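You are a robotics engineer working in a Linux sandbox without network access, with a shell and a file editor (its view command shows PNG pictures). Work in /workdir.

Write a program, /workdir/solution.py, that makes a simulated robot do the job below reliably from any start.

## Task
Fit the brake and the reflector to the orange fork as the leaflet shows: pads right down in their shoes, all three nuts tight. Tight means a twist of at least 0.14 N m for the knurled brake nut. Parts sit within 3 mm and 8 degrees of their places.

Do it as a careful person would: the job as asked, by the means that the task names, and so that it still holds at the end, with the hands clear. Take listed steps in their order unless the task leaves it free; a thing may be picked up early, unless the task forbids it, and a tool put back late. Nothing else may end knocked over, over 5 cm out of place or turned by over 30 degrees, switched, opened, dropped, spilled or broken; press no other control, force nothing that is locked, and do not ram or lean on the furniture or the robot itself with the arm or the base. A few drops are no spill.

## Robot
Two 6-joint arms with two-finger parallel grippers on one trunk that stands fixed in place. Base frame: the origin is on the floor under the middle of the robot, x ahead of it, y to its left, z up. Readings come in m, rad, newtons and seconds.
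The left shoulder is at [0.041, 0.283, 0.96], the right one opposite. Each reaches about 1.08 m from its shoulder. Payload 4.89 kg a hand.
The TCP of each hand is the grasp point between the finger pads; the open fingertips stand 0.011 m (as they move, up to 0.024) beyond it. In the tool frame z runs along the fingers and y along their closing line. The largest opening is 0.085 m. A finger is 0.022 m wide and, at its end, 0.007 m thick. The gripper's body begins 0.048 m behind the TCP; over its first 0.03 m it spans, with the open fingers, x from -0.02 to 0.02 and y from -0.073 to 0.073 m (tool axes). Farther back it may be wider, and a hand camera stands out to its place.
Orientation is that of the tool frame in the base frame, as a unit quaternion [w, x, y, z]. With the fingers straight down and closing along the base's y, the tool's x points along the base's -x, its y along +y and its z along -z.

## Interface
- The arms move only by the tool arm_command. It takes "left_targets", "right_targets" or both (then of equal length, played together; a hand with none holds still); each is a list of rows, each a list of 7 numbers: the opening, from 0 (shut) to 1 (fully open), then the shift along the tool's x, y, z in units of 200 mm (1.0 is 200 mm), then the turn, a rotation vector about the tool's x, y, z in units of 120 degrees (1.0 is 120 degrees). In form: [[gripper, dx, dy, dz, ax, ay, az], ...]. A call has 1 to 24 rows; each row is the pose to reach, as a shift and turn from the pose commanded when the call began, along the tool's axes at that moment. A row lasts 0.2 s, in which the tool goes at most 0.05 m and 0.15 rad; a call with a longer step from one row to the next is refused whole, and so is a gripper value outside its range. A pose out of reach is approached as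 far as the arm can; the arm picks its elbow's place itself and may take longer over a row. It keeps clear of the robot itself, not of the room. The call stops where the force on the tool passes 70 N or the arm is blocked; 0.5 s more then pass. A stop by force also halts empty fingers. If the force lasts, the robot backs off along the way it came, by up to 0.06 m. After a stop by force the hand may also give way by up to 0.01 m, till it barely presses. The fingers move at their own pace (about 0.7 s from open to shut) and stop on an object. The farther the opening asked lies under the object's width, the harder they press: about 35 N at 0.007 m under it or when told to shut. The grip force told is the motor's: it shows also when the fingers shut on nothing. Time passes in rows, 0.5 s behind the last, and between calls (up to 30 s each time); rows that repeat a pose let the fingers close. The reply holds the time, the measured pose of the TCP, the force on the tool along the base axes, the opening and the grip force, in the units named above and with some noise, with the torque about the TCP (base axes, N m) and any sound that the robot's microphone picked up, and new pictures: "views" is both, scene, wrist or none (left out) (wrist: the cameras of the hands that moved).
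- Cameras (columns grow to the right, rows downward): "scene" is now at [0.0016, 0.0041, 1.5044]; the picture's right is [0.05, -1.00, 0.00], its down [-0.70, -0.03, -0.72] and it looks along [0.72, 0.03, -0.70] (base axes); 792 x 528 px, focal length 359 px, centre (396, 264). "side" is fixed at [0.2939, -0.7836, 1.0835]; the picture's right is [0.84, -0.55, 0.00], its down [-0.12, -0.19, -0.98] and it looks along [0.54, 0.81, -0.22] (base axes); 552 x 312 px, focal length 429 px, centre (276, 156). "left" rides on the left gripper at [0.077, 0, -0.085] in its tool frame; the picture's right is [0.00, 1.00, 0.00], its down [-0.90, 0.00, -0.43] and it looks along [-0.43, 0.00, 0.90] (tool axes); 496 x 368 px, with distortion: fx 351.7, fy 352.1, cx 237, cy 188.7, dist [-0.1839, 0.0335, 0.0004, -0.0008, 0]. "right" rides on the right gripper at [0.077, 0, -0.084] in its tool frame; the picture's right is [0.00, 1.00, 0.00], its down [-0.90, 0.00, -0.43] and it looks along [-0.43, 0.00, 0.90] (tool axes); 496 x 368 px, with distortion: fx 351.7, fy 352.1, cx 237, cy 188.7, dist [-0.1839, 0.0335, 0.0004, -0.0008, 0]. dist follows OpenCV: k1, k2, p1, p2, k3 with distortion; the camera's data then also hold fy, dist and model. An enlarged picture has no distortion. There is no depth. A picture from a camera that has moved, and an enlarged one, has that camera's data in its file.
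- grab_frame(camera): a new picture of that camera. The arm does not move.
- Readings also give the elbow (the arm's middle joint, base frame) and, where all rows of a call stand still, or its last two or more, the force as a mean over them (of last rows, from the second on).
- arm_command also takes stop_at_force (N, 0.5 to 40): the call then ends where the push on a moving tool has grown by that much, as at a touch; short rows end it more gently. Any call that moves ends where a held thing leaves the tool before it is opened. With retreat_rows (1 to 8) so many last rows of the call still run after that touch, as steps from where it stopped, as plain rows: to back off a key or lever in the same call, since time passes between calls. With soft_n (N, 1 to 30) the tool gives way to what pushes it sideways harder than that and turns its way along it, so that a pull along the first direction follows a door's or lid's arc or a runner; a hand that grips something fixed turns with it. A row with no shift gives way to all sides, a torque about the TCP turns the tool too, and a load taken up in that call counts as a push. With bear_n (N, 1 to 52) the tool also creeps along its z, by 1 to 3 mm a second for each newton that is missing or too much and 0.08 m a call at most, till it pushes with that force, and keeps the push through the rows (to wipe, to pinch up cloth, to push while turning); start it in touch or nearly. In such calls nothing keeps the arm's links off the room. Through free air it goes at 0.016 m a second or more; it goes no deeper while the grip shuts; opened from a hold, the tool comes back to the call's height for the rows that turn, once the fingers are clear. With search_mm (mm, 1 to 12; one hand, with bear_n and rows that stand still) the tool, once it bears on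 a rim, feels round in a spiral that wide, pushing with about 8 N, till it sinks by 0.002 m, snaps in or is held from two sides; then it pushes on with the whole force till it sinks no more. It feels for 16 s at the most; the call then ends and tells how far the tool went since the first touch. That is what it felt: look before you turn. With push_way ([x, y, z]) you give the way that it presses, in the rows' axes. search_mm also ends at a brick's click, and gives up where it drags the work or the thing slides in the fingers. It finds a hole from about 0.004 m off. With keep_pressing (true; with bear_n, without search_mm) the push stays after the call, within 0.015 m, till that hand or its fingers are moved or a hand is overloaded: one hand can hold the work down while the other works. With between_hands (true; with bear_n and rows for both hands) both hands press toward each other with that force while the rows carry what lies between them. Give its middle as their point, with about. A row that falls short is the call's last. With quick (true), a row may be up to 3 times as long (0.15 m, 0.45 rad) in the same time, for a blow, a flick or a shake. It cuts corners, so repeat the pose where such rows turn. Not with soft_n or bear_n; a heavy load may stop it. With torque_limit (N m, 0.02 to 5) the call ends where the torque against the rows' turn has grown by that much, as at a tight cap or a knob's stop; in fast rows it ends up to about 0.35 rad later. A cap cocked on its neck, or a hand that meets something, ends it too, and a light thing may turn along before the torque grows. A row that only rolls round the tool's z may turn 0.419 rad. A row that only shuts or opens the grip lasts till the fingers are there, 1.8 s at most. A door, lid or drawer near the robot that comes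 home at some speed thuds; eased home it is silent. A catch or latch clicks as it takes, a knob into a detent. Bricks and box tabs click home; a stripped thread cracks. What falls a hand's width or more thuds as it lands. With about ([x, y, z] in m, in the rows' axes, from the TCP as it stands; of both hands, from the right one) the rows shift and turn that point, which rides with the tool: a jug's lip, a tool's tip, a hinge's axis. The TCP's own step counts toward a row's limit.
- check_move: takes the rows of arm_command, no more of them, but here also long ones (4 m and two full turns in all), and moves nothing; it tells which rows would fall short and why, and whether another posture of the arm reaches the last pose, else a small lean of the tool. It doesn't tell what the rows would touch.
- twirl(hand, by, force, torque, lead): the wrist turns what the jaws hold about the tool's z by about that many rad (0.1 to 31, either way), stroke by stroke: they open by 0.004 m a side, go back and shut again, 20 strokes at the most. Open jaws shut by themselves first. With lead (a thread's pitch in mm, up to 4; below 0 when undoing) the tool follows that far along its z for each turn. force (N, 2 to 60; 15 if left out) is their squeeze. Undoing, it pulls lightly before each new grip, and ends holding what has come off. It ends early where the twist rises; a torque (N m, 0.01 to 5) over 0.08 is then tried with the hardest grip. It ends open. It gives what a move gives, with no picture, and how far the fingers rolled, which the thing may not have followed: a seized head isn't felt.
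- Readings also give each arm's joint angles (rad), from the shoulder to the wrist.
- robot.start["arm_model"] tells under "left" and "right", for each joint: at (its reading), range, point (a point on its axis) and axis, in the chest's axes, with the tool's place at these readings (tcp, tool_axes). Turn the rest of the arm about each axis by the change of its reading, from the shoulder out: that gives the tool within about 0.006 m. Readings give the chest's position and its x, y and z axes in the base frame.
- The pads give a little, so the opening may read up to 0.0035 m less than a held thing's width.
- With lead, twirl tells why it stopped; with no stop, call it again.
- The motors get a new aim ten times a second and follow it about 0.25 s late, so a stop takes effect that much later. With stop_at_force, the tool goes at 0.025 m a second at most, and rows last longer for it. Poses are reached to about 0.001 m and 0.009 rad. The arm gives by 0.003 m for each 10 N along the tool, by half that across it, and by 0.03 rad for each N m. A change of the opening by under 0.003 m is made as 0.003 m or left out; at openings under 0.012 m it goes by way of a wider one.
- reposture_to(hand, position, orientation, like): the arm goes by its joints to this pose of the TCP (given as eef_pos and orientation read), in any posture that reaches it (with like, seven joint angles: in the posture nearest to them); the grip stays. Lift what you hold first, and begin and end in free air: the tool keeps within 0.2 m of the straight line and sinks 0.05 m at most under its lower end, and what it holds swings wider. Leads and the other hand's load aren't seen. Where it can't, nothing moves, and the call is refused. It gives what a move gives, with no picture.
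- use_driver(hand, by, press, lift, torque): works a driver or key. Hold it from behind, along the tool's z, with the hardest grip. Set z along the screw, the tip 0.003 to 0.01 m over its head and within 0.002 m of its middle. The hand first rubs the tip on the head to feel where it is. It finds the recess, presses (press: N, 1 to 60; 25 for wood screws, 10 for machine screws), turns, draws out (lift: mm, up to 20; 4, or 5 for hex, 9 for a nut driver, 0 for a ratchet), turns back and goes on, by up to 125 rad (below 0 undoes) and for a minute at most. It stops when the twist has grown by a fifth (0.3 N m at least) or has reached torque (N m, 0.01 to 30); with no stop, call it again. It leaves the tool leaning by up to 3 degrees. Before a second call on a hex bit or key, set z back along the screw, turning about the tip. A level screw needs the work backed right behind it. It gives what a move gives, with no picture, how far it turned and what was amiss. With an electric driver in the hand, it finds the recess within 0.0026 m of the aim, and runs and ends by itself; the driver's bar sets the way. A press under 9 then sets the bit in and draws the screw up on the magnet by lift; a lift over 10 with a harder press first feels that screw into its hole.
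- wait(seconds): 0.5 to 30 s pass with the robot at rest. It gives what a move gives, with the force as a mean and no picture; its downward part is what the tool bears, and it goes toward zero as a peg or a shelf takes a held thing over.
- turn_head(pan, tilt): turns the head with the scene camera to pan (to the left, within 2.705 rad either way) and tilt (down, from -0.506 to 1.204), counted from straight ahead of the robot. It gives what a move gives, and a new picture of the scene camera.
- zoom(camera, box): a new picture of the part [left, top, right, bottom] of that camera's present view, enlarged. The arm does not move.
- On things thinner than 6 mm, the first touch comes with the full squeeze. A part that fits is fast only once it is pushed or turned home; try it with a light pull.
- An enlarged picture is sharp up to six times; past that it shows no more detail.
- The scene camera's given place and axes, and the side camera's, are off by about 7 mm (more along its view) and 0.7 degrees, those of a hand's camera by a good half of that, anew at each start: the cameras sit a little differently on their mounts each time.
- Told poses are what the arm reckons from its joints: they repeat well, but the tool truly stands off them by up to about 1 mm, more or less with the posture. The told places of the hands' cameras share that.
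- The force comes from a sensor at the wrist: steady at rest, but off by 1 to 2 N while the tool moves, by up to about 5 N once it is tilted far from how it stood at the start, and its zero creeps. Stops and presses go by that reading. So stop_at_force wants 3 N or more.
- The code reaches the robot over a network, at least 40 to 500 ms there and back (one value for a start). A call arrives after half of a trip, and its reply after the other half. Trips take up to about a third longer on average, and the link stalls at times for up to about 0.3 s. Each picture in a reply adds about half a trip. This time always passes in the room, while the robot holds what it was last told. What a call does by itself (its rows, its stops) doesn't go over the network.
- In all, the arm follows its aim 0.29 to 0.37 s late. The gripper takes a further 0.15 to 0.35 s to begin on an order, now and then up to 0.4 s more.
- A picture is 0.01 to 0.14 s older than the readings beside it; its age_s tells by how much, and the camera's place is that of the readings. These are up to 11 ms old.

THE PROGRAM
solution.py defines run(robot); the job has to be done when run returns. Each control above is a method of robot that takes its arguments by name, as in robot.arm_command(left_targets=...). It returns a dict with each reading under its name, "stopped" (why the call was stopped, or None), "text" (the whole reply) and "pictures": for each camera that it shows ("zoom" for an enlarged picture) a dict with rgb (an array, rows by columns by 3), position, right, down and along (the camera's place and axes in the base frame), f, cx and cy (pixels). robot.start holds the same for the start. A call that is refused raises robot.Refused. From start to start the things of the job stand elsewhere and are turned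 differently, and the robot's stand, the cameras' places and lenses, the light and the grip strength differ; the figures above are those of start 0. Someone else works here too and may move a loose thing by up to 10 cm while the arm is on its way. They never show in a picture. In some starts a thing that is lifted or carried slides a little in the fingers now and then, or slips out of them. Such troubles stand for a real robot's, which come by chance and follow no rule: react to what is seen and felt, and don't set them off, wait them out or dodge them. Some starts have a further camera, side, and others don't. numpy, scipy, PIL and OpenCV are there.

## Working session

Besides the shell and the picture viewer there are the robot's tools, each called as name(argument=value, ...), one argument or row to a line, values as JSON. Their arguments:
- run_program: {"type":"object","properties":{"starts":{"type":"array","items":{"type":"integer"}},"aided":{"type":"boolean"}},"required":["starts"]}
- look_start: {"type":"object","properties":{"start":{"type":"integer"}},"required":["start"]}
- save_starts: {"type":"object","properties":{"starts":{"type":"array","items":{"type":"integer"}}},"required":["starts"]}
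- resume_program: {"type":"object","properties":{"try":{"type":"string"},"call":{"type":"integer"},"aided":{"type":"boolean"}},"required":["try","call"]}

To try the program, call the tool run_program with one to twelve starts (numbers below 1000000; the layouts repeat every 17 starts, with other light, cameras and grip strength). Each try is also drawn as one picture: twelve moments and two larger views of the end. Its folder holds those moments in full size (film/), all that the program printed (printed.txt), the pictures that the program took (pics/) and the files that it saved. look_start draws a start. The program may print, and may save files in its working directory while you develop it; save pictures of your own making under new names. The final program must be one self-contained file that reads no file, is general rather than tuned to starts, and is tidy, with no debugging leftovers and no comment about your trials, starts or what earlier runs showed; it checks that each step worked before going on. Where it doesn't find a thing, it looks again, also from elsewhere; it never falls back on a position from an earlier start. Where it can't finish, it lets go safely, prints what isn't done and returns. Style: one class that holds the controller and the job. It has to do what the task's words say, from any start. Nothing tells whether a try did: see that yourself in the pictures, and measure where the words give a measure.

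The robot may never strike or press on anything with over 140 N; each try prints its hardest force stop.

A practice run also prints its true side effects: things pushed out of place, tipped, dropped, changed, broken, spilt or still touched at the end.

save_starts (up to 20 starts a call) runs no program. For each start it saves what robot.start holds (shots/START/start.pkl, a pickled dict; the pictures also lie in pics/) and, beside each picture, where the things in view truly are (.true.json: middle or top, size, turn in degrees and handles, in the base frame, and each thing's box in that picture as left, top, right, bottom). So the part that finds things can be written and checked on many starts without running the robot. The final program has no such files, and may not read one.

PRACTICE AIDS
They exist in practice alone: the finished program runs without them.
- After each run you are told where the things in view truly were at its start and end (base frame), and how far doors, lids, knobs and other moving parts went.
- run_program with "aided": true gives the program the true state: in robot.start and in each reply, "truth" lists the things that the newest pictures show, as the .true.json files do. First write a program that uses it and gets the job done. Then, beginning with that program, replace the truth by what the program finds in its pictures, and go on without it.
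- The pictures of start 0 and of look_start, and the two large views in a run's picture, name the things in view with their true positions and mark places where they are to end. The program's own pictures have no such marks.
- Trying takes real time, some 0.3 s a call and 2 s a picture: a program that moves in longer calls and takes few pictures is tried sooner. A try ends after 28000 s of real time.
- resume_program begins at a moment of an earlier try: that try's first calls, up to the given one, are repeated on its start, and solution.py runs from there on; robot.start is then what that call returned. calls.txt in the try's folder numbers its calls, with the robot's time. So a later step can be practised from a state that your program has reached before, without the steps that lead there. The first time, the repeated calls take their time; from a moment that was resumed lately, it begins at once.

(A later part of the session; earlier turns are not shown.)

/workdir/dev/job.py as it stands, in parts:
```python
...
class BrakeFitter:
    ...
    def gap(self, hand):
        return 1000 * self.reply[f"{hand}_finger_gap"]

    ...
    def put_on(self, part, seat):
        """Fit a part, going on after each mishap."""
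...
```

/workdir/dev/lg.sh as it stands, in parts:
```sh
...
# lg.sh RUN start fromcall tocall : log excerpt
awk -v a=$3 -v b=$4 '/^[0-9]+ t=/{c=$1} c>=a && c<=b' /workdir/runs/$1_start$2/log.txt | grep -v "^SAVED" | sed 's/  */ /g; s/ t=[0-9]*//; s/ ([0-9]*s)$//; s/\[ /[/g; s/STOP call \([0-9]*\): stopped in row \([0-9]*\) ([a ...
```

run_program(
  starts=[39,45,42,63,28,64,31,49,62,29,50,20],
  aided=true,
)

```text
start 39: the program ran to its end; ended at 1394 s after 695 calls; force stops 0; side effects: none; picture: runs/027_start39/film.png
truly, at the start (base frame, m): cradle brake arm middle [0.76, 0.319, 0.743], turned 78.0 degrees; clamp brake arm middle [0.861, -0.406, 0.738], turned 100.0 degrees; brake pad middle [0.76, 0.18, 0.769], turned -90.0 degrees; boss washer middle [0.75, 0.08, 0.752], turned -90.0 degrees; booster sleeve middle [0.805, 0.08, 0.757], turned -90.0 degrees; brake pad middle [0.76, 0.135, 0.769], turned -90.0 degrees; boss washer middle [0.75, 0.032, 0.752], turned -90.0 degrees; booster sleeve middle [0.805, 0.032, 0.757], turned -90.0 degrees; brake booster middle [0.935, 0.359, 0.753], turned -90.0 degrees; white reflector middle [0.935, -0.343, 0.754], turned -90.0 degrees; knurled brake nut middle [0.775, -0.035, 0.756], turned -90.0 degrees; knurled brake nut middle [0.775, -0.085, 0.756], turned -90.0 degrees; knurled brake nut middle [0.775, -0.135, 0.756], turned -90.0 degrees; brake board middle [0.86, 0.015, 0.759], turned -90.0 degrees; fork jig middle [0.935, 0.012, 0.793], turned -90.0 degrees
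truly, at the end (base frame, m): cradle brake arm middle [0.896, -0.033, 0.794], turned -91.0 degrees; clamp brake arm middle [0.975, -0.03, 0.796], turned -88.0 degrees; brake pad middle [0.955, -0.016, 0.802], turned -88.0 degrees; boss washer middle [0.75, 0.08, 0.752], turned -90.0 degrees; booster sleeve middle [0.805, 0.08, 0.757], turned -90.0 degrees; brake pad middle [0.916, -0.016, 0.802], turned -91.0 degrees; boss washer middle [0.75, 0.032, 0.752], turned -90.0 degrees; booster sleeve middle [0.805, 0.032, 0.757], turned -90.0 degrees; brake booster middle [0.935, 0.359, 0.753], turned -90.0 degrees; white reflector middle [0.935, -0.343, 0.754], turned -90.0 degrees; knurled brake nut middle [0.775, -0.035, 0.756], turned -90.0 degrees; knurled brake nut middle [0.775, -0.085, 0.756], turned -90.0 degrees; knurled brake nut middle [0.775, -0.135, 0.756], turned -90.0 degrees
RESULT 0 [0, 1, 2, 4] 695 1993 150

start 45: the program ran to its end; ended at 1785 s after 871 calls; force stops 0; side effects: none; picture: runs/027_start45/film.png
truly, at the start (base frame, m): cradle brake arm middle [0.826, 0.404, 0.743], turned 179.0 degrees; clamp brake arm middle [0.745, -0.298, 0.741], turned -128.0 degrees; brake pad middle [0.81, 0.18, 0.769], turned -90.0 degrees; boss washer middle [0.8, 0.08, 0.752], turned -90.0 degrees; booster sleeve middle [0.855, 0.08, 0.757], turned -90.0 degrees; brake pad middle [0.81, 0.135, 0.769], turned -90.0 degrees; boss washer middle [0.8, 0.032, 0.752], turned -90.0 degrees; booster sleeve middle [0.855, 0.032, 0.757], turned -90.0 degrees; brake booster middle [0.985, 0.359, 0.753], turned -90.0 degrees; white reflector middle [0.985, -0.343, 0.754], turned -90.0 degrees; knurled brake nut middle [0.825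, -0.035, 0.756], turned -90.0 degrees; knurled brake nut middle [0.825, -0.085, 0.756], turned -90.0 degrees; knurled brake nut middle [0.825, -0.135, 0.756], turned -90.0 degrees
truly, at the end (base frame, m): cradle brake arm middle [0.947, -0.033, 0.794], turned -90.0 degrees; clamp brake arm middle [1.023, -0.03, 0.796], turned -90.0 degrees; brake pad middle [0.79, -0.183, 0.743], turned -1.0 degrees; booster sleeve middle [0.855, 0.08, 0.757], turned -90.0 degrees; brake pad middle [0.912, -0.015, 0.768], turned 93.0 degrees; booster sleeve middle [0.855, 0.032, 0.757], turned -91.0 degrees; brake booster middle [0.985, 0.359, 0.753], turned -90.0 degrees; white reflector middle [0.985, -0.343, 0.754], turned -90.0 degrees; knurled brake nut middle [0.825, -0.035, 0.756], turned -90.0 degrees; knurled brake nut middle [0.825, -0.085, 0.756], turned -90.0 degrees; knurled brake nut middle [0.824, -0.136, 0.756], turned -89.0 degrees
RESULT 0 [0, 1, -102, -104] 871 2458 290

start 42: the program ran to its end; ended at 1554 s after 865 calls; force stops 0; side effects: none; picture: runs/027_start42/film.png
truly, at the start (base frame, m): cradle brake arm middle [0.727, 0.366, 0.743], turned 96.0 degrees; clamp brake arm middle [0.717, -0.136, 0.741], turned -92.0 degrees; brake pad middle [0.76, 0.18, 0.769], turned -90.0 degrees; boss washer middle [0.75, 0.08, 0.752], turned -90.0 degrees; booster sleeve middle [0.805, 0.08, 0.757], turned -90.0 degrees; brake pad middle [0.76, 0.135, 0.769], turned -90.0 degrees; boss washer middle [0.75, 0.032, 0.752], turned -90.0 degrees; booster sleeve middle [0.805, 0.032, 0.757], turned -90.0 degrees; brake booster middle [0.935, 0.359, 0.753], turned -90.0 degrees; white reflector middle [0.935, -0.343, 0.754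], turned -90.0 degrees; knurled brake nut middle [0.775, -0.035, 0.756], turned -90.0 degrees; knurled brake nut middle [0.775, -0.085, 0.756], turned -90.0 degrees; knurled brake nut middle [0.775, -0.135, 0.756], turned -90.0 degrees; brake board middle [0.86, 0.015, 0.759], turned -90.0 degrees
truly, at the end (base frame, m): cradle brake arm middle [0.897, -0.033, 0.794], turned -90.0 degrees; clamp brake arm middle [0.974, -0.03, 0.796], turned -90.0 degrees; brake pad middle [0.953, -0.015, 0.802], turned -91.0 degrees; boss washer middle [0.75, 0.08, 0.752], turned -90.0 degrees; booster sleeve middle [0.805, 0.08, 0.757], turned -90.0 degrees; brake pad middle [0.853, 0.004, 0.763], turned -91.0 degrees; boss washer middle [0.75, 0.032, 0.752], turned -90.0 degrees; booster sleeve middle [0.805, 0.032, 0.757], turned -90.0 degrees; brake booster middle [0.935, 0.359, 0.753], turned -90.0 degrees; white reflector middle [0.935, -0.343, 0.754], turned -90.0 degrees; knurled brake nut middle [0.775, -0.035, 0.756], turned -90.0 degrees; knurled brake nut middle [0.775, -0.085, 0.756], turned -90.0 degrees; knurled brake nut middle [0.775, -0.135, 0.756], turned -90.0 degrees
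RESULT 0 [0, 1, 2, -104] 865 2222 256

start 63: the program ran to its end; ended at 1578 s after 869 calls; force stops 0; side effects: none; picture: runs/027_start63/film.png
truly, at the start (base frame, m): cradle brake arm middle [0.785, 0.35, 0.764], turned 91.0 degrees; clamp brake arm middle [0.803, -0.301, 0.772], turned -128.0 degrees; brake pad middle [0.76, 0.18, 0.769], turned -90.0 degrees; boss washer middle [0.75, 0.08, 0.752], turned -90.0 degrees; booster sleeve middle [0.805, 0.08, 0.757], turned -90.0 degrees; brake pad middle [0.76, 0.135, 0.769], turned -90.0 degrees; boss washer middle [0.75, 0.032, 0.752], turned -90.0 degrees; booster sleeve middle [0.805, 0.032, 0.757], turned -90.0 degrees; brake booster middle [0.935, 0.359, 0.753], turned -90.0 degrees; white reflector middle [0.935, -0.343, 0.754], turned -90.0 degrees; knurled brake nut middle [0.775, -0.035, 0.756], turned -90.0 degrees; knurled brake nut middle [0.775, -0.085, 0.756], turned -90.0 degrees; knurled brake nut middle [0.775, -0.135, 0.756], turned -90.0 degrees
truly, at the end (base frame, m): cradle brake arm middle [0.897, -0.033, 0.794], turned -90.0 degrees; clamp brake arm middle [0.973, -0.03, 0.796], turned -90.0 degrees; brake pad middle [0.819, 0.129, 0.743], turned 54.0 degrees; boss washer middle [0.75, 0.08, 0.752], turned -90.0 degrees; booster sleeve middle [0.805, 0.08, 0.757], turned -90.0 degrees; brake pad middle [0.744, 0.12, 0.743], turned 71.0 degrees; boss washer middle [0.75, 0.032, 0.752], turned -90.0 degrees; booster sleeve middle [0.805, 0.032, 0.757], turned -90.0 degrees; brake booster middle [0.935, 0.359, 0.753], turned -90.0 degrees; white reflector middle [0.936, -0.346, 0.754], turned -93.0 degrees; knurled brake nut middle [0.775, -0.035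, 0.756], turned -90.0 degrees; knurled brake nut middle [0.775, -0.085, 0.756], turned -90.0 degrees; knurled brake nut middle [0.775, -0.135, 0.756], turned -90.0 degrees
RESULT 0 [0, 1, -102, -104] 869 2284 235

start 28: the program ran to its end; ended at 1785 s after 861 calls; force stops 0; side effects: none; picture: runs/027_start28/film.png
truly, at the start (base frame, m): cradle brake arm middle [0.826, 0.404, 0.743], turned 179.0 degrees; clamp brake arm middle [0.745, -0.298, 0.741], turned -128.0 degrees; brake pad middle [0.81, 0.18, 0.769], turned -90.0 degrees; boss washer middle [0.8, 0.08, 0.752], turned -90.0 degrees; booster sleeve middle [0.855, 0.08, 0.757], turned -90.0 degrees; brake pad middle [0.81, 0.135, 0.769], turned -90.0 degrees; boss washer middle [0.8, 0.032, 0.752], turned -90.0 degrees; booster sleeve middle [0.855, 0.032, 0.757], turned -90.0 degrees; brake booster middle [0.985, 0.359, 0.753], turned -90.0 degrees; white reflector middle [0.985, -0.343, 0.754], turned -90.0 degrees; knurled brake nut middle [0.825, -0.035, 0.756], turned -90.0 degrees; knurled brake nut middle [0.825, -0.085, 0.756], turned -90.0 degrees; knurled brake nut middle [0.825, -0.135, 0.756], turned -90.0 degrees
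truly, at the end (base frame, m): cradle brake arm middle [0.826, 0.404, 0.743], turned 179.0 degrees; clamp brake arm middle [0.745, -0.298, 0.741], turned -128.0 degrees; brake pad middle [0.81, 0.18, 0.769], turned -90.0 degrees; boss washer middle [0.801, 0.091, 0.746], turned 173.0 degrees; booster sleeve middle [0.972, 0.017, 0.752], turned -55.0 degrees; brake pad middle [0.81, 0.134, 0.769], turned -89.0 degrees; boss washer middle [0.824, 0.02, 0.74], turned -134.0 degrees; booster sleeve middle [0.855, 0.032, 0.757], turned -90.0 degrees; brake booster middle [0.985, 0.359, 0.753], turned -90.0 degrees; white reflector middle [0.985, -0.343, 0.754], turned -90.0 degrees; knurled brake nut middle [0.825, -0.035, 0.756], turned -90.0 degrees; knurled brake nut middle [0.825, -0.085, 0.756], turned -90.0 degrees; knurled brake nut middle [0.825, -0.135, 0.756], turned -90.0 degrees
RESULT 1 [-106, -108, -107, -109, -110] 861 2829 385

start 64: the program ran to its end; ended at 1892 s after 864 calls; force stops 0; side effects: none; picture: runs/027_start64/film.png
truly, at the start (base frame, m): cradle brake arm middle [0.725, 0.383, 0.743], turned 39.0 degrees; clamp brake arm middle [0.677, -0.261, 0.745], turned 145.0 degrees; brake pad middle [0.71, 0.23, 0.769], turned -90.0 degrees; boss washer middle [0.7, 0.13, 0.752], turned -90.0 degrees; booster sleeve middle [0.755, 0.13, 0.757], turned -90.0 degrees; brake pad middle [0.71, 0.185, 0.769], turned -90.0 degrees; boss washer middle [0.7, 0.082, 0.752], turned -90.0 degrees; booster sleeve middle [0.755, 0.082, 0.757], turned -90.0 degrees; brake booster middle [0.885, 0.409, 0.753], turned -90.0 degrees; white reflector middle [0.885, -0.293, 0.754], turned -90.0 degrees; knurled brake nut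 middle [0.725, 0.015, 0.756], turned -90.0 degrees; knurled brake nut middle [0.725, -0.035, 0.756], turned -90.0 degrees; knurled brake nut middle [0.725, -0.085, 0.756], turned -90.0 degrees; brake board middle [0.81, 0.065, 0.759], turned -90.0 degrees
truly, at the end (base frame, m): cradle brake arm middle [0.725, 0.383, 0.743], turned 39.0 degrees; clamp brake arm middle [0.677, -0.261, 0.745], turned 145.0 degrees; brake pad middle [0.71, 0.23, 0.769], turned -90.0 degrees; boss washer middle [0.909, 0.09, 0.747], turned 25.0 degrees; booster sleeve middle [0.927, 0.065, 0.827], turned 90.0 degrees; brake pad middle [0.71, 0.184, 0.769], turned -88.0 degrees; boss washer middle [0.734, 0.11, 0.74], turned -116.0 degrees; booster sleeve middle [0.755, 0.082, 0.757], turned -97.0 degrees; brake booster middle [0.885, 0.409, 0.753], turned -90.0 degrees; white reflector middle [0.885, -0.293, 0.754], turned -90.0 degrees; knurled brake nut middle [0.725, 0.015, 0.756], turned -90.0 degrees; knurled brake nut middle [0.725, -0.035, 0.756], turned -90.0 degrees; knurled brake nut middle [0.725, -0.085, 0.756], turned -90.0 degrees
RESULT 1 [-106, 8, -107, -109, -110] 864 2679 387

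start 31: the program ran to its end; ended at 1847 s after 875 calls; force stops 0; side effects: none; picture: runs/027_start31/film.png
truly, at the start (base frame, m): cradle brake arm middle [0.74, 0.346, 0.769], turned 45.0 degrees; clamp brake arm middle [0.716, -0.28, 0.757], turned 12.0 degrees; brake pad middle [0.71, 0.23, 0.769], turned -90.0 degrees; boss washer middle [0.7, 0.13, 0.752], turned -90.0 degrees; booster sleeve middle [0.755, 0.13, 0.757], turned -90.0 degrees; brake pad middle [0.71, 0.185, 0.769], turned -90.0 degrees; boss washer middle [0.7, 0.082, 0.752], turned -90.0 degrees; booster sleeve middle [0.755, 0.082, 0.757], turned -90.0 degrees; brake booster middle [0.885, 0.409, 0.753], turned -90.0 degrees; white reflector middle [0.885, -0.293, 0.754], turned -90.0 degrees; knurled brake nut middle [0.725, 0.015, 0.756], turned -90.0 degrees; knurled brake nut middle [0.725, -0.035, 0.756], turned -90.0 degrees; knurled brake nut middle [0.725, -0.085, 0.756], turned -90.0 degrees
truly, at the end (base frame, m): cradle brake arm middle [0.74, 0.346, 0.769], turned 45.0 degrees; clamp brake arm middle [0.716, -0.28, 0.757], turned 12.0 degrees; brake pad middle [0.71, 0.23, 0.769], turned -90.0 degrees; boss washer middle [0.917, 0.024, 0.747], turned -150.0 degrees; booster sleeve middle [0.927, 0.065, 0.827], turned -45.0 degrees; brake pad middle [0.71, 0.185, 0.769], turned -90.0 degrees; boss washer middle [0.754, 0.058, 0.74], turned -150.0 degrees; booster sleeve middle [0.756, 0.082, 0.757], turned -91.0 degrees; brake booster middle [0.885, 0.409, 0.753], turned -90.0 degrees; white reflector middle [0.885, -0.293, 0.754], turned -90.0 degrees; knurled brake nut middle [0.725, 0.015, 0.756], turned -90.0 degrees; knurled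 brake nut middle [0.725, -0.035, 0.756], turned -90.0 degrees; knurled brake nut middle [0.725, -0.085, 0.756], turned -90.0 degrees
RESULT 1 [-106, 8, -107, -109, -110] 875 2625 400

start 49: the program ran to its end; ended at 1868 s after 868 calls; force stops 0; side effects: none; picture: runs/027_start49/film.png
truly, at the start (base frame, m): cradle brake arm middle [0.734, 0.479, 0.743], turned 132.0 degrees; clamp brake arm middle [0.713, -0.181, 0.74], turned 81.0 degrees; brake pad middle [0.76, 0.28, 0.769], turned -90.0 degrees; boss washer middle [0.75, 0.18, 0.752], turned -90.0 degrees; booster sleeve middle [0.805, 0.18, 0.757], turned -90.0 degrees; brake pad middle [0.76, 0.235, 0.769], turned -90.0 degrees; boss washer middle [0.75, 0.132, 0.752], turned -90.0 degrees; booster sleeve middle [0.805, 0.132, 0.757], turned -90.0 degrees; brake booster middle [0.935, 0.459, 0.753], turned -90.0 degrees; white reflector middle [0.935, -0.243, 0.754], turned -90.0 degrees; knurled brake nut middle [0.775, 0.065, 0.756], turned -90.0 degrees; knurled brake nut middle [0.775, 0.015, 0.756], turned -90.0 degrees; knurled brake nut middle [0.775, -0.035, 0.756], turned -90.0 degrees; brake board middle [0.86, 0.115, 0.759], turned -90.0 degrees
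truly, at the end (base frame, m): cradle brake arm middle [0.734, 0.479, 0.743], turned 132.0 degrees; clamp brake arm middle [0.713, -0.181, 0.74], turned 81.0 degrees; brake pad middle [0.76, 0.28, 0.769], turned -90.0 degrees; boss washer middle [0.977, 0.115, 0.821], turned -90.0 degrees; booster sleeve middle [0.977, 0.115, 0.828], turned -52.0 degrees; brake pad middle [0.76, 0.235, 0.769], turned -90.0 degrees; boss washer middle [0.893, 0.115, 0.821], turned 58.0 degrees; booster sleeve middle [0.893, 0.115, 0.828], turned -47.0 degrees; brake booster middle [0.934, 0.074, 0.837], turned -90.0 degrees; white reflector middle [0.935, -0.243, 0.754], turned -90.0 degrees; knurled brake nut middle [0.774, 0.063, 0.758], turned -86.0 degrees; knurled brake nut middle [0.775, 0.015, 0.756], turned -90.0 degrees; knurled brake nut middle [0.775, -0.035, 0.756], turned -90.0 degrees
RESULT 1 [6, 8, 7, 9, -110] 868 2739 327

start 62: the program ran to its end; ended at 1830 s after 948 calls; force stops 0; side effects: none; picture: runs/027_start62/film.png
truly, at the start (base frame, m): cradle brake arm middle [0.826, 0.404, 0.743], turned 179.0 degrees; clamp brake arm middle [0.745, -0.298, 0.741], turned -128.0 degrees; brake pad middle [0.81, 0.18, 0.769], turned -90.0 degrees; boss washer middle [0.8, 0.08, 0.752], turned -90.0 degrees; booster sleeve middle [0.855, 0.08, 0.757], turned -90.0 degrees; brake pad middle [0.81, 0.135, 0.769], turned -90.0 degrees; boss washer middle [0.8, 0.032, 0.752], turned -90.0 degrees; booster sleeve middle [0.855, 0.032, 0.757], turned -90.0 degrees; brake booster middle [0.985, 0.359, 0.753], turned -90.0 degrees; white reflector middle [0.985, -0.343, 0.754], turned -90.0 degrees; knurled brake nut middle [0.825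, -0.035, 0.756], turned -90.0 degrees; knurled brake nut middle [0.825, -0.085, 0.756], turned -90.0 degrees; knurled brake nut middle [0.825, -0.135, 0.756], turned -90.0 degrees
truly, at the end (base frame, m): cradle brake arm middle [0.826, 0.404, 0.743], turned 179.0 degrees; clamp brake arm middle [0.745, -0.298, 0.741], turned -128.0 degrees; brake pad middle [0.81, 0.18, 0.769], turned -90.0 degrees; boss washer middle [0.8, 0.08, 0.752], turned -90.0 degrees; booster sleeve middle [0.855, 0.08, 0.757], turned -90.0 degrees; brake pad middle [0.81, 0.135, 0.769], turned -90.0 degrees; boss washer middle [0.8, 0.032, 0.752], turned -90.0 degrees; booster sleeve middle [0.855, 0.032, 0.757], turned -90.0 degrees; brake booster middle [0.985, 0.359, 0.753], turned -90.0 degrees; white reflector middle [0.994, -0.278, 0.744], turned -92.0 degrees; knurled brake nut middle [0.825, -0.035, 0.756], turned -90.0 degrees; knurled brake nut middle [0.825, -0.085, 0.756], turned -90.0 degrees; knurled brake nut middle [0.99, -0.12, 0.815], turned -171.0 degrees
RESULT 2 [-113, 14, -106, -108] 948 2934 265

start 29: the program ran to its end; ended at 1670 s after 859 calls; force stops 0; side effects: none; picture: runs/027_start29/film.png
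truly, at the start (base frame, m): cradle brake arm middle [0.785, 0.35, 0.764], turned 91.0 degrees; clamp brake arm middle [0.803, -0.301, 0.772], turned -128.0 degrees; brake pad middle [0.76, 0.18, 0.769], turned -90.0 degrees; boss washer middle [0.75, 0.08, 0.752], turned -90.0 degrees; booster sleeve middle [0.805, 0.08, 0.757], turned -90.0 degrees; brake pad middle [0.76, 0.135, 0.769], turned -90.0 degrees; boss washer middle [0.75, 0.032, 0.752], turned -90.0 degrees; booster sleeve middle [0.805, 0.032, 0.757], turned -90.0 degrees; brake booster middle [0.935, 0.359, 0.753], turned -90.0 degrees; white reflector middle [0.935, -0.343, 0.754], turned -90.0 degrees; knurled brake nut middle [0.775, -0.035, 0.756], turned -90.0 degrees; knurled brake nut middle [0.775, -0.085, 0.756], turned -90.0 degrees; knurled brake nut middle [0.775, -0.135, 0.756], turned -90.0 degrees
truly, at the end (base frame, m): cradle brake arm middle [0.784, 0.35, 0.764], turned 93.0 degrees; clamp brake arm middle [0.803, -0.301, 0.772], turned -128.0 degrees; brake pad middle [0.76, 0.18, 0.769], turned -90.0 degrees; boss washer middle [0.75, 0.08, 0.752], turned -90.0 degrees; booster sleeve middle [0.805, 0.08, 0.757], turned -90.0 degrees; brake pad middle [0.76, 0.135, 0.769], turned -90.0 degrees; boss washer middle [0.75, 0.032, 0.752], turned -90.0 degrees; booster sleeve middle [0.805, 0.032, 0.757], turned -90.0 degrees; brake booster middle [0.935, 0.359, 0.753], turned -90.0 degrees; white reflector middle [0.752, -0.17, 0.744], turned -1.0 degrees; knurled brake nut middle [0.775, -0.035, 0.756], turned -90.0 degrees; knurled brake nut middle [0.775, -0.085, 0.756], turned -90.0 degrees; knurled brake nut middle [0.898, -0.154, 0.751], turned -95.0 degrees
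RESULT 2 [-113, -114, -106, -108] 859 2427 256

start 50: the program did not end by itself; ended at 67 s after 44 calls; force stops 0; side effects: none; picture: runs/027_start50/film.png
truly, at the start (base frame, m): cradle brake arm middle [0.755, 0.436, 0.743], turned 68.0 degrees; clamp brake arm middle [0.791, -0.239, 0.742], turned 124.0 degrees; brake pad middle [0.76, 0.33, 0.769], turned -90.0 degrees; boss washer middle [0.75, 0.23, 0.752], turned -90.0 degrees; booster sleeve middle [0.805, 0.23, 0.757], turned -90.0 degrees; brake pad middle [0.76, 0.285, 0.769], turned -90.0 degrees; boss washer middle [0.75, 0.182, 0.752], turned -90.0 degrees; booster sleeve middle [0.805, 0.182, 0.757], turned -90.0 degrees; brake booster middle [0.935, 0.509, 0.753], turned -90.0 degrees; white reflector middle [0.935, -0.193, 0.754], turned -90.0 degrees; knurled brake nut middle [0.775, 0.115, 0.756], turned -90.0 degrees; knurled brake nut middle [0.775, 0.065, 0.756], turned -90.0 degrees; knurled brake nut middle [0.775, 0.015, 0.756], turned -90.0 degrees
truly, at the end (base frame, m): cradle brake arm middle [0.755, 0.436, 0.743], turned 68.0 degrees; clamp brake arm middle [0.791, -0.239, 0.742], turned 124.0 degrees; brake pad middle [0.76, 0.33, 0.769], turned -90.0 degrees; boss washer middle [0.75, 0.23, 0.752], turned -90.0 degrees; booster sleeve middle [0.805, 0.23, 0.757], turned -90.0 degrees; brake pad middle [0.76, 0.285, 0.769], turned -90.0 degrees; boss washer middle [0.75, 0.182, 0.752], turned -90.0 degrees; booster sleeve middle [0.805, 0.182, 0.757], turned -90.0 degrees; brake booster middle [0.935, 0.509, 0.753], turned -90.0 degrees; white reflector middle [0.935, -0.193, 0.754], turned -90.0 degrees; knurled brake nut middle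 [0.775, 0.115, 0.756], turned -90.0 degrees; knurled brake nut middle [0.775, 0.065, 0.756], turned -90.0 degrees; knurled brake nut middle [0.775, 0.015, 0.756], turned -90.0 degrees; fork jig middle [0.935, 0.162, 0.793], turned -90.0 degrees; brake board middle [0.86, 0.165, 0.759], turned -90.0 degrees; leaflet middle [1.169, 0.115, 0.863], turned -96.0 degrees

start 20: the program ran to its end; ended at 1532 s after 859 calls; force stops 0; side effects: none; picture: runs/027_start20/film.png
truly, at the start (base frame, m): cradle brake arm middle [0.804, 0.413, 0.743], turned 159.0 degrees; clamp brake arm middle [0.715, -0.052, 0.741], turned -99.0 degrees; brake pad middle [0.76, 0.23, 0.769], turned -90.0 degrees; boss washer middle [0.75, 0.13, 0.752], turned -90.0 degrees; booster sleeve middle [0.805, 0.13, 0.757], turned -90.0 degrees; brake pad middle [0.76, 0.185, 0.769], turned -90.0 degrees; boss washer middle [0.75, 0.082, 0.752], turned -90.0 degrees; booster sleeve middle [0.805, 0.082, 0.757], turned -90.0 degrees; brake booster middle [0.935, 0.409, 0.753], turned -90.0 degrees; white reflector middle [0.935, -0.293, 0.754], turned -90.0 degrees; knurled brake nut middle [0.775, 0.015, 0.756], turned -90.0 degrees; knurled brake nut middle [0.775, -0.035, 0.756], turned -90.0 degrees; knurled brake nut middle [0.775, -0.085, 0.756], turned -90.0 degrees
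truly, at the end (base frame, m): cradle brake arm middle [0.804, 0.413, 0.743], turned 159.0 degrees; clamp brake arm middle [0.715, -0.052, 0.741], turned -99.0 degrees; brake pad middle [0.76, 0.23, 0.769], turned -90.0 degrees; boss washer middle [0.977, 0.065, 0.822], turned -165.0 degrees; booster sleeve middle [0.836, 0.109, 0.745], turned -156.0 degrees; brake pad middle [0.76, 0.185, 0.769], turned -90.0 degrees; boss washer middle [0.75, 0.082, 0.752], turned -90.0 degrees; booster sleeve middle [0.805, 0.082, 0.757], turned -90.0 degrees; brake booster middle [0.935, 0.409, 0.753], turned -90.0 degrees; white reflector middle [0.934, -0.097, 0.812], turned -91.0 degrees; knurled brake nut middle [0.775, 0.015, 0.756], turned -90.0 degrees; knurled brake nut middle [0.775, -0.035, 0.756], turned -90.0 degrees; knurled brake nut middle [0.935, -0.069, 0.815], turned 152.0 degrees
RESULT 2 [13, 14, 6, -108] 859 2524 191
```

```bash
cd /workdir; cat runs/027_start50/printed.txt | tail; tail -3 runs/027_start50/log.txt; ls runs/027_start50; dmesg 2>/dev/null | tail -3; cat > dev/tr.sh <<'E'
#!/bin/bash
# tr.sh RUN start... : troubles and steps
r=$1;shift
for s in "$@"; do echo "== $s"; grep -E "TROUBLE|twist_held|INJECT|FAILED|put_on.*: *gap" /workdir/runs/${r}_start$s/log.txt | sed 's/ gap.*//; s/ t=[0-9]* TROUBLE in//; s/ t=[0-9]*//; s/ is not where.*/ lost/; s/  */ /g; s/\(\.[0-9][0-9][0-9]\)[0-9]*/\1/; s/: the / /; s/twist_held : //; s/can.t be gripped where it lies/nogrip/; /INJECT/s/\.[0-9]*//g' | awk '{k=$0; sub(/^[0-9]+ /,"",k); if(k!=l) printf "%s | ", $0; l=k}' | cut -c1-${W:-1100}; done
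E
dev/tr.sh 027 39 45 42 63 28 64 31 49 62 29 20
```

```text
  fit001 find_kit q=0.55 [-7.8  0.7 -0.5 -0.   0.   0.2] 
  fit002 find_kit q=0.54 [ 0.   0.1 -0.1 -0.   0.   0. ] 
44 t=67 find_kit :  gap 85.2 F [-0.1  2.8  2.4] (17s)
calls.txt
f001_find_kit.jpg
f002_find_kit.jpg
film
film.png
log.txt
pics
printed.txt
solution.py
== 39
INJECT clamp arm row 8 at [368 -68 140] | 58 line_up clamp arm lost | 111 put_on clamp arm:  | INJECT cradle arm row 5 at [-241 -115 173] | 161 line_up cradle arm lost | 220 put_on cradle arm:  | INJECT pad row 3 at [-164 -175 150] | 235 line_up pad lost | INJECT pad row 5 at [-149 -166 149 ] | 365 line_up pad lost | 484 put_on pad:  | INJECT pad row 7 at [ 62 -63 124] | 503 line_up pad lost | INJECT pad row 2 at [ 63 -64 113] | 539 line_up pad lost | 570 slide pad lost | 692 put_on pad:  | 
== 45
INJECT clamp arm row 8 at [ 173 -105 81] | 61 line_up clamp arm lost | 120 put_on clamp arm:  | INJECT cradle arm row 6 at [ 154 -164 179] | 164 line_up cradle arm lost | 278 put_on cradle arm:  | INJECT pad row 7 at [ -53 -101 150] | 326 line_up pad lost | INJECT pad row 5 at [ -7 -68 152] | 389 line_up pad lost | 407 route pad nogrip | 561 slide pad lost | 629 put_on: dev limit | FAILED 2 pad dev limit | INJECT pad row 5 at [ 9 -94 105] | 645 line_up pad lost | 710 check_seat pocket can't be made out | 727 take pad lost | INJECT pad row 7 at [ 32 -78 116 ] | 801 line_up pad lost | 819 route pad nogrip | 870 put_on: dev limit | FAILED 4 pad dev limit | 
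== 42
INJECT clamp arm row 2 at [ 138 -209 73] | 60 line_up clamp arm lost | 116 put_on clamp arm:  | 131 line_up cradle arm lost | INJECT cradle arm row 7 at [-299 -205 120] | 170 line_up cradle arm lost | 294 put_on cradle arm:  | INJECT pad row 6 at [-132 -154 134] | 310 line_up pad lost | INJECT pad row 5 at [-148 -166 149] | 425 line_up pad lost | 554 put_on pad:  | INJECT pad row 5 at [ 9 -95 106] | 572 line_up pad lost | 603 take pad lost | 622 route pad nogrip | 864 put_on: dev limit | FAILED 4 pad dev limit | 
== 63
INJECT clamp arm row 5 at [256 -84 152] | 59 line_up clamp arm lost | 141 check_seat clamp arm lost | 203 put_on clamp arm:  | INJECT cradle arm row 5 at [-304 -150 171] | 222 line_up cradle arm lost | 386 put_on cradle arm:  | INJECT pad row 8 at [-118 -144 134 ] | 402 line_up pad lost | INJECT pad row 8 at [-115 -145 134] | 570 line_up pad lost | 635 slide pad lost | 696 take fingers met something beside the pad | 711 take pad lost | 719 put_on: dev limit | FAILED 2 pad dev limit | INJECT pad row 8 at [ 61 -64 126] | 737 line_up pad lost | INJECT pad row 3 at [ -97 -162 65] | 805 line_up pad lost | 824 route pad nogrip | 859 take pad lost | 868 put_on: dev limit | FAILED 4 pad dev limit | 
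== 28
INJECT washer row 6 at [-33 -98 139] | 58 line_up washer lost | 83 slide washer lost | INJECT washer row 7 at [ -9 -37 136] | 263 line_up washer lost | 295 line_up washer has slid too far in the fingers | 319 line_up hand can't get over its place | 494 put_on hand can't get over its place | FAILED 6 washer the hand can't get over its place | 509 take fingers met something beside the sleeve | INJECT sleeve row 3 at [ -65 -129 129] | 531 line_up sleeve lost | INJECT sleeve row 8 at [ -4 -11 145] | 567 line_up sleeve lost | 589 route sleeve nogrip | 837 put_on: dev limit | FAILED 8 sleeve dev limit | INJECT washer row 7 at [ -7 -163 51] | 851 line_up washer lost | 860 put_on: dev limit | FAILED 7 washer dev limit | 860 put_on: dev limit | FAILED 9 sleeve dev limit | 860 put_on: dev limit | FAILED 10 booster dev limit | 
== 64
INJECT washer row 5 at [ -58 -174 140 ] | 60 line_up washer lost | 91 take fingers met something beside the washer | INJECT washer row 8 at [ -33 -129 136] | 132 line_up washer lost | 162 take: stopped in row 1 (right hand) held thing left the tool; the commanded pose is now the measured one | 176 take washer lost | 208 slide washer lost | 392 line_up washer lost | 402 put_on: dev limit | FAILED 6 washer dev limit | INJECT sleeve row 8 at [ -50 -110 144] | 416 line_up sleeve lost | INJECT sleeve row 5 at [-19 -66 141 ] | 452 line_up sleeve lost | 504 put_on sleeve:  | INJECT washer row 3 at [ -11 -171 42] | 518 line_up washer lost | 553 slide washer lost | 587 take: stopped in row 1 (left hand) held thing left the tool; the commanded pose is now the measured one | 601 take washer lost | INJECT washer row 2 at [ 4 -179 86] | 637 line_up washer lost | 670 take: stopped in row 1 (left hand) held thing left the tool; the commanded pose is now the measured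 one | 684 take washer lost | 716 take: stopped in row 1 (left hand) held thing left the tool; the commanded pose is now the measured o
== 31
INJECT washer row 5 at [ -59 -173 139] | 58 line_up washer lost | INJECT washer row 8 at [ 19 -31 134] | 96 line_up washer lost | 135 route washer nogrip | 241 slide washer lost | 294 take washer lost | 338 route washer nogrip | 382 put_on: dev limit | FAILED 6 washer dev limit | INJECT sleeve row 5 at [ -59 -122 144] | 396 line_up sleeve lost | INJECT sleeve row 2 at [-231 -119 96] | 467 line_up sleeve lost | 514 put_on sleeve:  | INJECT washer row 6 at [ -9 -159 47] | 528 line_up washer lost | 562 slide washer lost | 729 route washer nogrip | 763 slide washer lost | 874 put_on: dev limit | FAILED 7 washer dev limit | 874 put_on: dev limit | FAILED 9 sleeve dev limit | 874 put_on: dev limit | FAILED 10 booster dev limit | 
== 49
INJECT washer row 2 at [ -63 -186 105] | 58 line_up washer lost | INJECT washer row 4 at [ -49 -159 140] | 97 line_up washer lost | 148 put_on washer:  | INJECT sleeve row 7 at [-39 -99 129] | 163 line_up sleeve lost | 198 slide sleeve lost | INJECT sleeve row 6 at [ 8 -47 140] | 234 line_up sleeve lost | 316 put_on sleeve:  | INJECT washer row 2 at [ -13 -175 39] | 332 line_up washer lost | 365 slide washer lost | 464 take: stopped in row 1 (left hand) held thing left the tool; the commanded pose is now the measured one | 502 line_up washer lost | 576 put_on washer:  | INJECT sleeve row 5 at [ 33 -64 102] | 591 line_up sleeve lost | 712 slide sleeve lost | 796 put_on sleeve:  | INJECT booster row 8 at [-165 -3 135] | 811 line_up booster lost | 865 put_on: dev limit | FAILED 10 booster dev limit | 
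== 62
INJECT reflector row 5 at [309 11 120] | 60 line_up reflector lost | 95 take fingers met something beside the reflector | 388 put_on: dev limit | FAILED 13 reflector dev limit | INJECT nut row 6 at [171 -61 83] | 405 line_up nut lost | INJECT nut row 5 at [171 -79 97] | 485 line_up nut lost | INJECT nut row 7 at [185 -17 94] | 549 line_up nut lost | 595 take: stopped in row 1 (right hand) held thing left the tool; the commanded pose is now the measured one | 612 take fingers met something beside the nut | 631 slide nut lost | 660 take fingers met something beside the nut | 683 slide nut lost | 940 0.185 | 946 put_on nut:  | 946 put_on: dev limit | FAILED 6 washer dev limit | 946 put_on: dev limit | FAILED 8 sleeve dev limit | 
== 29
INJECT reflector row 8 at [223 28 97] | 59 line_up reflector lost | INJECT reflector row 2 at [ 203 -179 44] | 147 line_up reflector lost | 451 search reflector is nowhere to be seen | FAILED 13 reflector the reflector is nowhere to be seen | INJECT nut row 6 at [ 154 -134 97] | 468 line_up nut lost | 562 take fingers met something beside the nut | INJECT nut row 5 at [175 -46 95] | 609 line_up nut lost | INJECT nut row 3 at [174 -45 102] | 643 line_up nut lost | 858 put_on: dev limit | FAILED 14 nut dev limit | 858 put_on: dev limit | FAILED 6 washer dev limit | 858 put_on: dev limit | FAILED 8 sleeve dev limit | 
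== 20
57 line_up reflector lost | INJECT reflector row 3 at [304 11 86 ] | 97 line_up reflector lost | INJECT reflector row 3 at [289 17 95 ] | 269 line_up reflector lost | 315 put_on reflector:  | INJECT nut row 5 at [ 153 -147 114 ] | 333 line_up nut lost | INJECT nut row 8 at [163 -78 35] | 393 line_up nut lost | INJECT nut row 2 at [164 -80 100] | 421 line_up nut lost | 611 0.049 | 653 0.150 | 695 0.145 | 701 put_on nut:  | INJECT washer row 3 at [ -63 -185 139] | 716 line_up washer lost | 770 put_on washer:  | INJECT sleeve row 5 at [ -60 -121 145] | 788 line_up sleeve lost | 816 take fingers met something beside the sleeve | 858 put_on: dev limit | FAILED 8 sleeve dev limit | 
```

```bash
cd /workdir; for s in 28 64 31 49 20; do echo == $s; grep -E "route washer|take washer|come_to|TROUBLE|INJECT|measure_load|STOP|put_on" runs/027_start$s/log.txt | awk '/route washer/{on=1} /route (sleeve|nut|refl|boost)/{on=0} on' | sed 's/  */ /g; s/ t=[0-9]*//; s/ ([0-9]*s)$//; s/\[ /[/g; s/STOP call \([0-9]*\): stopped in row \([0-9]*\) ([a-z]* hand): the \([a-z]*\).*/STOP r\2 \3/; s/-0\. /0 /g; s/ 0\. / 0 /g; s/route washer: cost//; s/\]\[lean.*//; s/w18 seat//; s/fit[0-9]* come_to \(q=[0-9.]*\) .* err/\1/; s/fit[0-9]* measure_load.*/ML/; s/TROUBLE in \([a-z_]*\).*/T-\1/; s/take washer: //; s/INJECT.*/INJ/; s/ spare.*//' | awk '/ (left|right) /{printf "\n"} {printf "%s;", $0}' | cut -c1-230 | head -9; done
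```

```text
== 28

44  0.34 left  fork g[0 3. 4.] [lean 45 az -37 camz 0.7; q=0.87 [0.9 -0.6 -1.4] tilt 0/0; q=0.82 [1. -0.6 -1.4] tilt 0/0;54 gap 17.5 F [0.1 2.5 0.6];INJ;58 T-line_up;
74  6.04 left  fork g[0 -3. 12.] [lean 41 az -51 camz 0.7; q=0.86 [-0.1 -0.9 -2. ] tilt 4/0; q=0.82 [0 -1. -2.] tilt 4/0; STOP r9 force;82 gap 0.0 F [0. 0.9 3.2]; STOP r4 held;83 T-slide;
99  6.15 left  peg g[0 7. 11.] [lean 18 az -16 camz 0.3; q=0.85 [-0.3 -1. -1.4] tilt 6/0; q=0.80 [-0.4 -1. -1.4] tilt 6/0; STOP r9 force;107 gap 0.0 F [-0.1 -0.4 2.1];108 T-slide;
124  6.05 left  peg g[0 -6. 11.] [lean 27 az -27 camz 0.5; q=0.87 [0.2 -0.5 -1.9] tilt 3/0; q=0.83 [0.3 -0.6 -1.9] tilt 3/0; STOP r9 force;132 gap 0.0 F [-1.2 0.3 3.7]; STOP r3 held;133 T-slide;
149  6.05 left  fork g[0 -3. 12.] [lean 40 az -60 camz 0.6; q=0.86 [0.4 -0.2 -2. ] tilt 5/0; q=0.81 [0.3 -0.3 -2. ] tilt 5/0; STOP r9 force;157 gap 0.0 F [-0.8 0.7 4.2]; STOP r4 held;158 T-slide;
174  6.21 left  fork g[0 3. 12.] [lean 42 az -72 camz 0.7; q=0.86 [0.7 -0.3 -1.7] tilt 4/0; q=0.81 [0.8 -0.4 -1.7] tilt 4/0; STOP r9 force;182 gap 0.0 F [0.5 0.9 3.5];183 T-slide;
199  6.11 left  peg g[0 -7. 11.] [lean 17 az -21 camz 0.3; q=0.85 [-0.2 -0.5 -1.3] tilt 7/0; q=0.80 [-0.3 -0.4 -1.4] tilt 7/0; STOP r9 force;207 gap 0.0 F [0.1 -0.4 2.2];208 T-slide;
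224  6.05 left  fork g[0 3. 12.] [lean 42 az -58 camz 0.7; q=0.86 [-0.3 -0.3 -1.7] tilt 3/0; q=0.82 [-0.2 -0.3 -1.7] tilt 3/0; STOP r9 force;234 gap 0.0 F [-0.3 0.4 0.9];235 T-slide;
== 64

44  0.26 left  fork g[0 4. 3.] [lean 30 az -38 camz 0.5; q=0.85 [0.1 0.5 0.4] tilt 0/0; q=0.83 [0.1 0.6 0.4] tilt 0/0;56 gap 17.7 F [1. 1.2 0.1];INJ;60 T-line_up;
82  6.12 left  fork g[0 -6. 11.] [lean 30 az -26 camz 0.5; q=0.87 [-0.3 0.8 -0.4] tilt 0/0; q=0.81 [-0.3 0.8 -0.4] tilt 0/0; STOP r9 force;91 T-take;
99  6.15 left  fork g[0 6. 11.] [lean 30 az -26 camz 0.5; q=0.87 [-0.2 0.9 -0.4] tilt 0/0; q=0.82 [-0.2 0.7 -0.4] tilt 0/0; STOP r9 force;109 T-take;
117  6.20 left  fork g[0 7. 11.] [lean 23 az 154 camz 0.4; q=0.79 [-0.1 0.5 -0.4] tilt 0/0; q=0.83 [0. 0 -0.4] tilt 0/0; STOP r9 force;128 gap 17.0 F [-1.2 -2.6 1.4];INJ;132 T-line_up;
151  6.50 right  peg g[0 -9. 8.] [lean 10 az 53 camz 0.2; q=0.86 [0.3 0 0.2] tilt 3/0; q=0.82 [0.3 0 0.2] tilt 3/0; STOP r1 held;162 T-take;
170  6.24 right  peg g[0 9. 8.] [lean 10 az 53 camz 0.2; q=0.15 [2.6 -11.4 1.5] tilt 3/0;176 T-take;
195  6.01 left  fork g[0 7. 11.] [lean 25 az 48 camz 0.4; q=0.83 [-0.3 0.1 0.1] tilt 3/0; q=0.80 [-0.5 0.2 0.1] tilt 3/0;207 gap 0.0 F [-2.4 1. 7.5];208 T-slide;
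228  5.64 left  fork g[0 -1. 7.] [lean 3 az -141 camz -0.1; q=0.87 [-0.6 -0.1 0.2] tilt 4/0; q=0.84 [-0.7 -0.1 0.2] tilt 4/0; STOP r9 force;240 gap 0.0 F [1.1 -1.7 3.7]; STOP r4 held;241 T-slide;
== 31

44  0.26 left  fork g[0 4. 3.] [lean 30 az -90 camz 0.5; q=0.87 [0.4 0 -0.5] tilt 0/0; q=0.83 [0.3 0 -0.5] tilt 0/0;54 gap 18.1 F [0.7 -0.5 1.1];INJ;58 T-line_up;
80  6.03 left  fork g[0 6. 11.] [lean 28 az 3 camz 0.5; q=0.83 [0.2 -0.2 0.1] tilt 2/0; q=0.79 [0.1 -0.4 0.1] tilt 2/0;92 gap 17.2 F [-1.2 -0.8 6. ];INJ;96 T-line_up;135 T-route;177 T-route;
228  2.02 right  fork g[0 5. 9.] [lean 29 az 13 camz 0.5; q=0.41 [0.6 56.2 -9.4] tilt 1/0; q=0.24 [0.5 56.1 -9.4] tilt 1/0;240 gap 13.2 F [-1.2 0.6 3.9];241 T-slide;
285  6.36 left  fork g[0 -4. 12.] [lean 37 az 51 camz 0.6; q=0.25 [-1.4 56.5 -12.1] tilt 0/0;294 T-take;338 T-route;374 T-route;382 T-put_on; q=0.88 [0.2 0.3 0.3] tilt 0/0; q=0.84 [0.2 0.3 0.3] tilt 0/0;INJ;396 T-line_up; q=0.84 [
514  0.26 left  fork g[0 -4. 3.] [lean 30 az -52 camz 0.5; q=0.86 [0.2 0.1 0 ] tilt 0/0; q=0.81 [0.1 0.2 0 ] tilt 0/0;524 gap 17.6 F [0.5 0 1.1];INJ;528 T-line_up;
550  4.91 left  fork g[0 0 7.] [lean 2 az -6 camz 0.0; q=0.87 [-0.7 0 -0.3] tilt 2/0; q=0.83 [-0.7 0 -0.3] tilt 2/0; STOP r9 force;561 gap 0.0 F [-1.1 0.6 4. ]; STOP r4 held;562 T-slide;
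586  4.90 left  fork g[0 0 7.] [lean 2 az -38 camz 0.0; q=0.87 [-0.3 0.2 0 ] tilt 2/0; q=0.84 [-0.2 0.2 0 ] tilt 2/0; STOP r9 force;597 gap 0.0 F [0.9 0.2 3.1]; STOP r3 held;598 T-slide;
620  4.92 left  fork g[0 0 7.] [lean 4 az 38 camz 0.1; q=0.83 [-0.5 -0.1 0.1] tilt 4/0; q=0.84 [-0.6 -0.3 0.1] tilt 4/0; STOP r9 force;632 gap 0.0 F [-0.9 -0.3 3.8]; STOP r4 held;633 T-slide;
== 49

44  0.26 left  fork g[0 4. 3.] [lean 30 az -83 camz 0.5; q=0.79 [0.6 -0.4 0.1] tilt 0/0; q=0.83 [0.4 -0.4 0.1] tilt 0/0;54 gap 17.5 F [0.1 0.2 0.7];INJ;58 T-line_up;
80  0.26 left  fork g[0 4. 3.] [lean 28 az 68 camz 0.5; q=0.80 [0.7 -0.7 -0.7] tilt 2/0; q=0.82 [0.5 -0.8 -0.7] tilt 2/0;93 gap 17.5 F [-0.4 0.4 1.2];INJ;97 T-line_up;
121  6.09 left  fork g[0 -4. 12.] [lean 36 az -136 camz 0.6; q=0.80 [0.6 -1. 0 ] tilt 1/0; q=0.81 [0.4 -0.4 0 ] tilt 1/0; STOP r9 force;131 gap 17.1 F [1.4 0 0.7]; ML;148 put_on washer: gap 70.7 F [-0.4 -0.1 -0.1]; q=0.78 [0.5 -0.
316  0.26 left  fork g[0 -4. 3.] [lean 30 az -68 camz 0.5; q=0.83 [0.7 -0.3 0.9] tilt 0/0; q=0.84 [0.5 -0.4 0.9] tilt 0/0;328 gap 17.5 F [-0.4 0.3 0.6];INJ;332 T-line_up;
354  5.00 left  fork g[0 0 7.] [lean 1 az -164 camz 0.0; q=0.87 [0.8 -0.6 -0.3] tilt 1/0; q=0.80 [0.8 -0.6 -0.3] tilt 1/0; STOP r9 force;364 gap 0.0 F [-0.9 -0.4 4.2]; STOP r3 held;365 T-slide;
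388  6.63 left  fork g[0. 10. 7.] [lean 2 az -109 camz 0.0; q=0.85 [0.2 -0.5 -0.1] tilt 2/0; q=0.85 [0.1 -0.4 -0.1] tilt 2/0; STOP r9 force;398 gap 0.0 F [-0.4 0.2 3.7]; STOP r3 held;399 T-slide;
421  6.08 left  fork g[0 7. 11.] [lean 24 az -53 camz 0.4; q=0.88 [0.6 -0.3 -0.2] tilt 2/0; q=0.85 [0.4 -0.4 -0.2] tilt 2/0;431 gap 0.0 F [-2.3 1.6 8.8]; STOP r4 held;432 T-slide;
454  5.00 left  fork g[0 0 7.] [lean 2 az -38 camz 0.0; q=0.86 [0.5 -0.9 -0.2] tilt 2/0; q=0.82 [0.5 -0.8 -0.2] tilt 2/0; STOP r1 held;464 T-take;
== 20

701  0.26 left  fork g[0 4. 3.] [lean 30 az -173 camz 0.5; q=0.86 [0.9 -0.5 0.8] tilt 0/0; q=0.82 [0.8 -0.5 0.8] tilt 0/0;712 gap 17.6 F [0.5 -0.1 -1.7];INJ;716 T-line_up;
739  0.26 left  fork g[0 -4. 3.] [lean 28 az 53 camz 0.5; q=0.84 [0.7 -0.9 0.3] tilt 2/0; q=0.82 [0.6 -0.8 0.3] tilt 2/0;752 gap 17.6 F [0.4 -1.5 -1.2]; ML;770 put_on washer: gap 70.1 F [0.3 -0.4 -0.6]; q=0.87 [0.9 -0.5 0.1] tilt 
```

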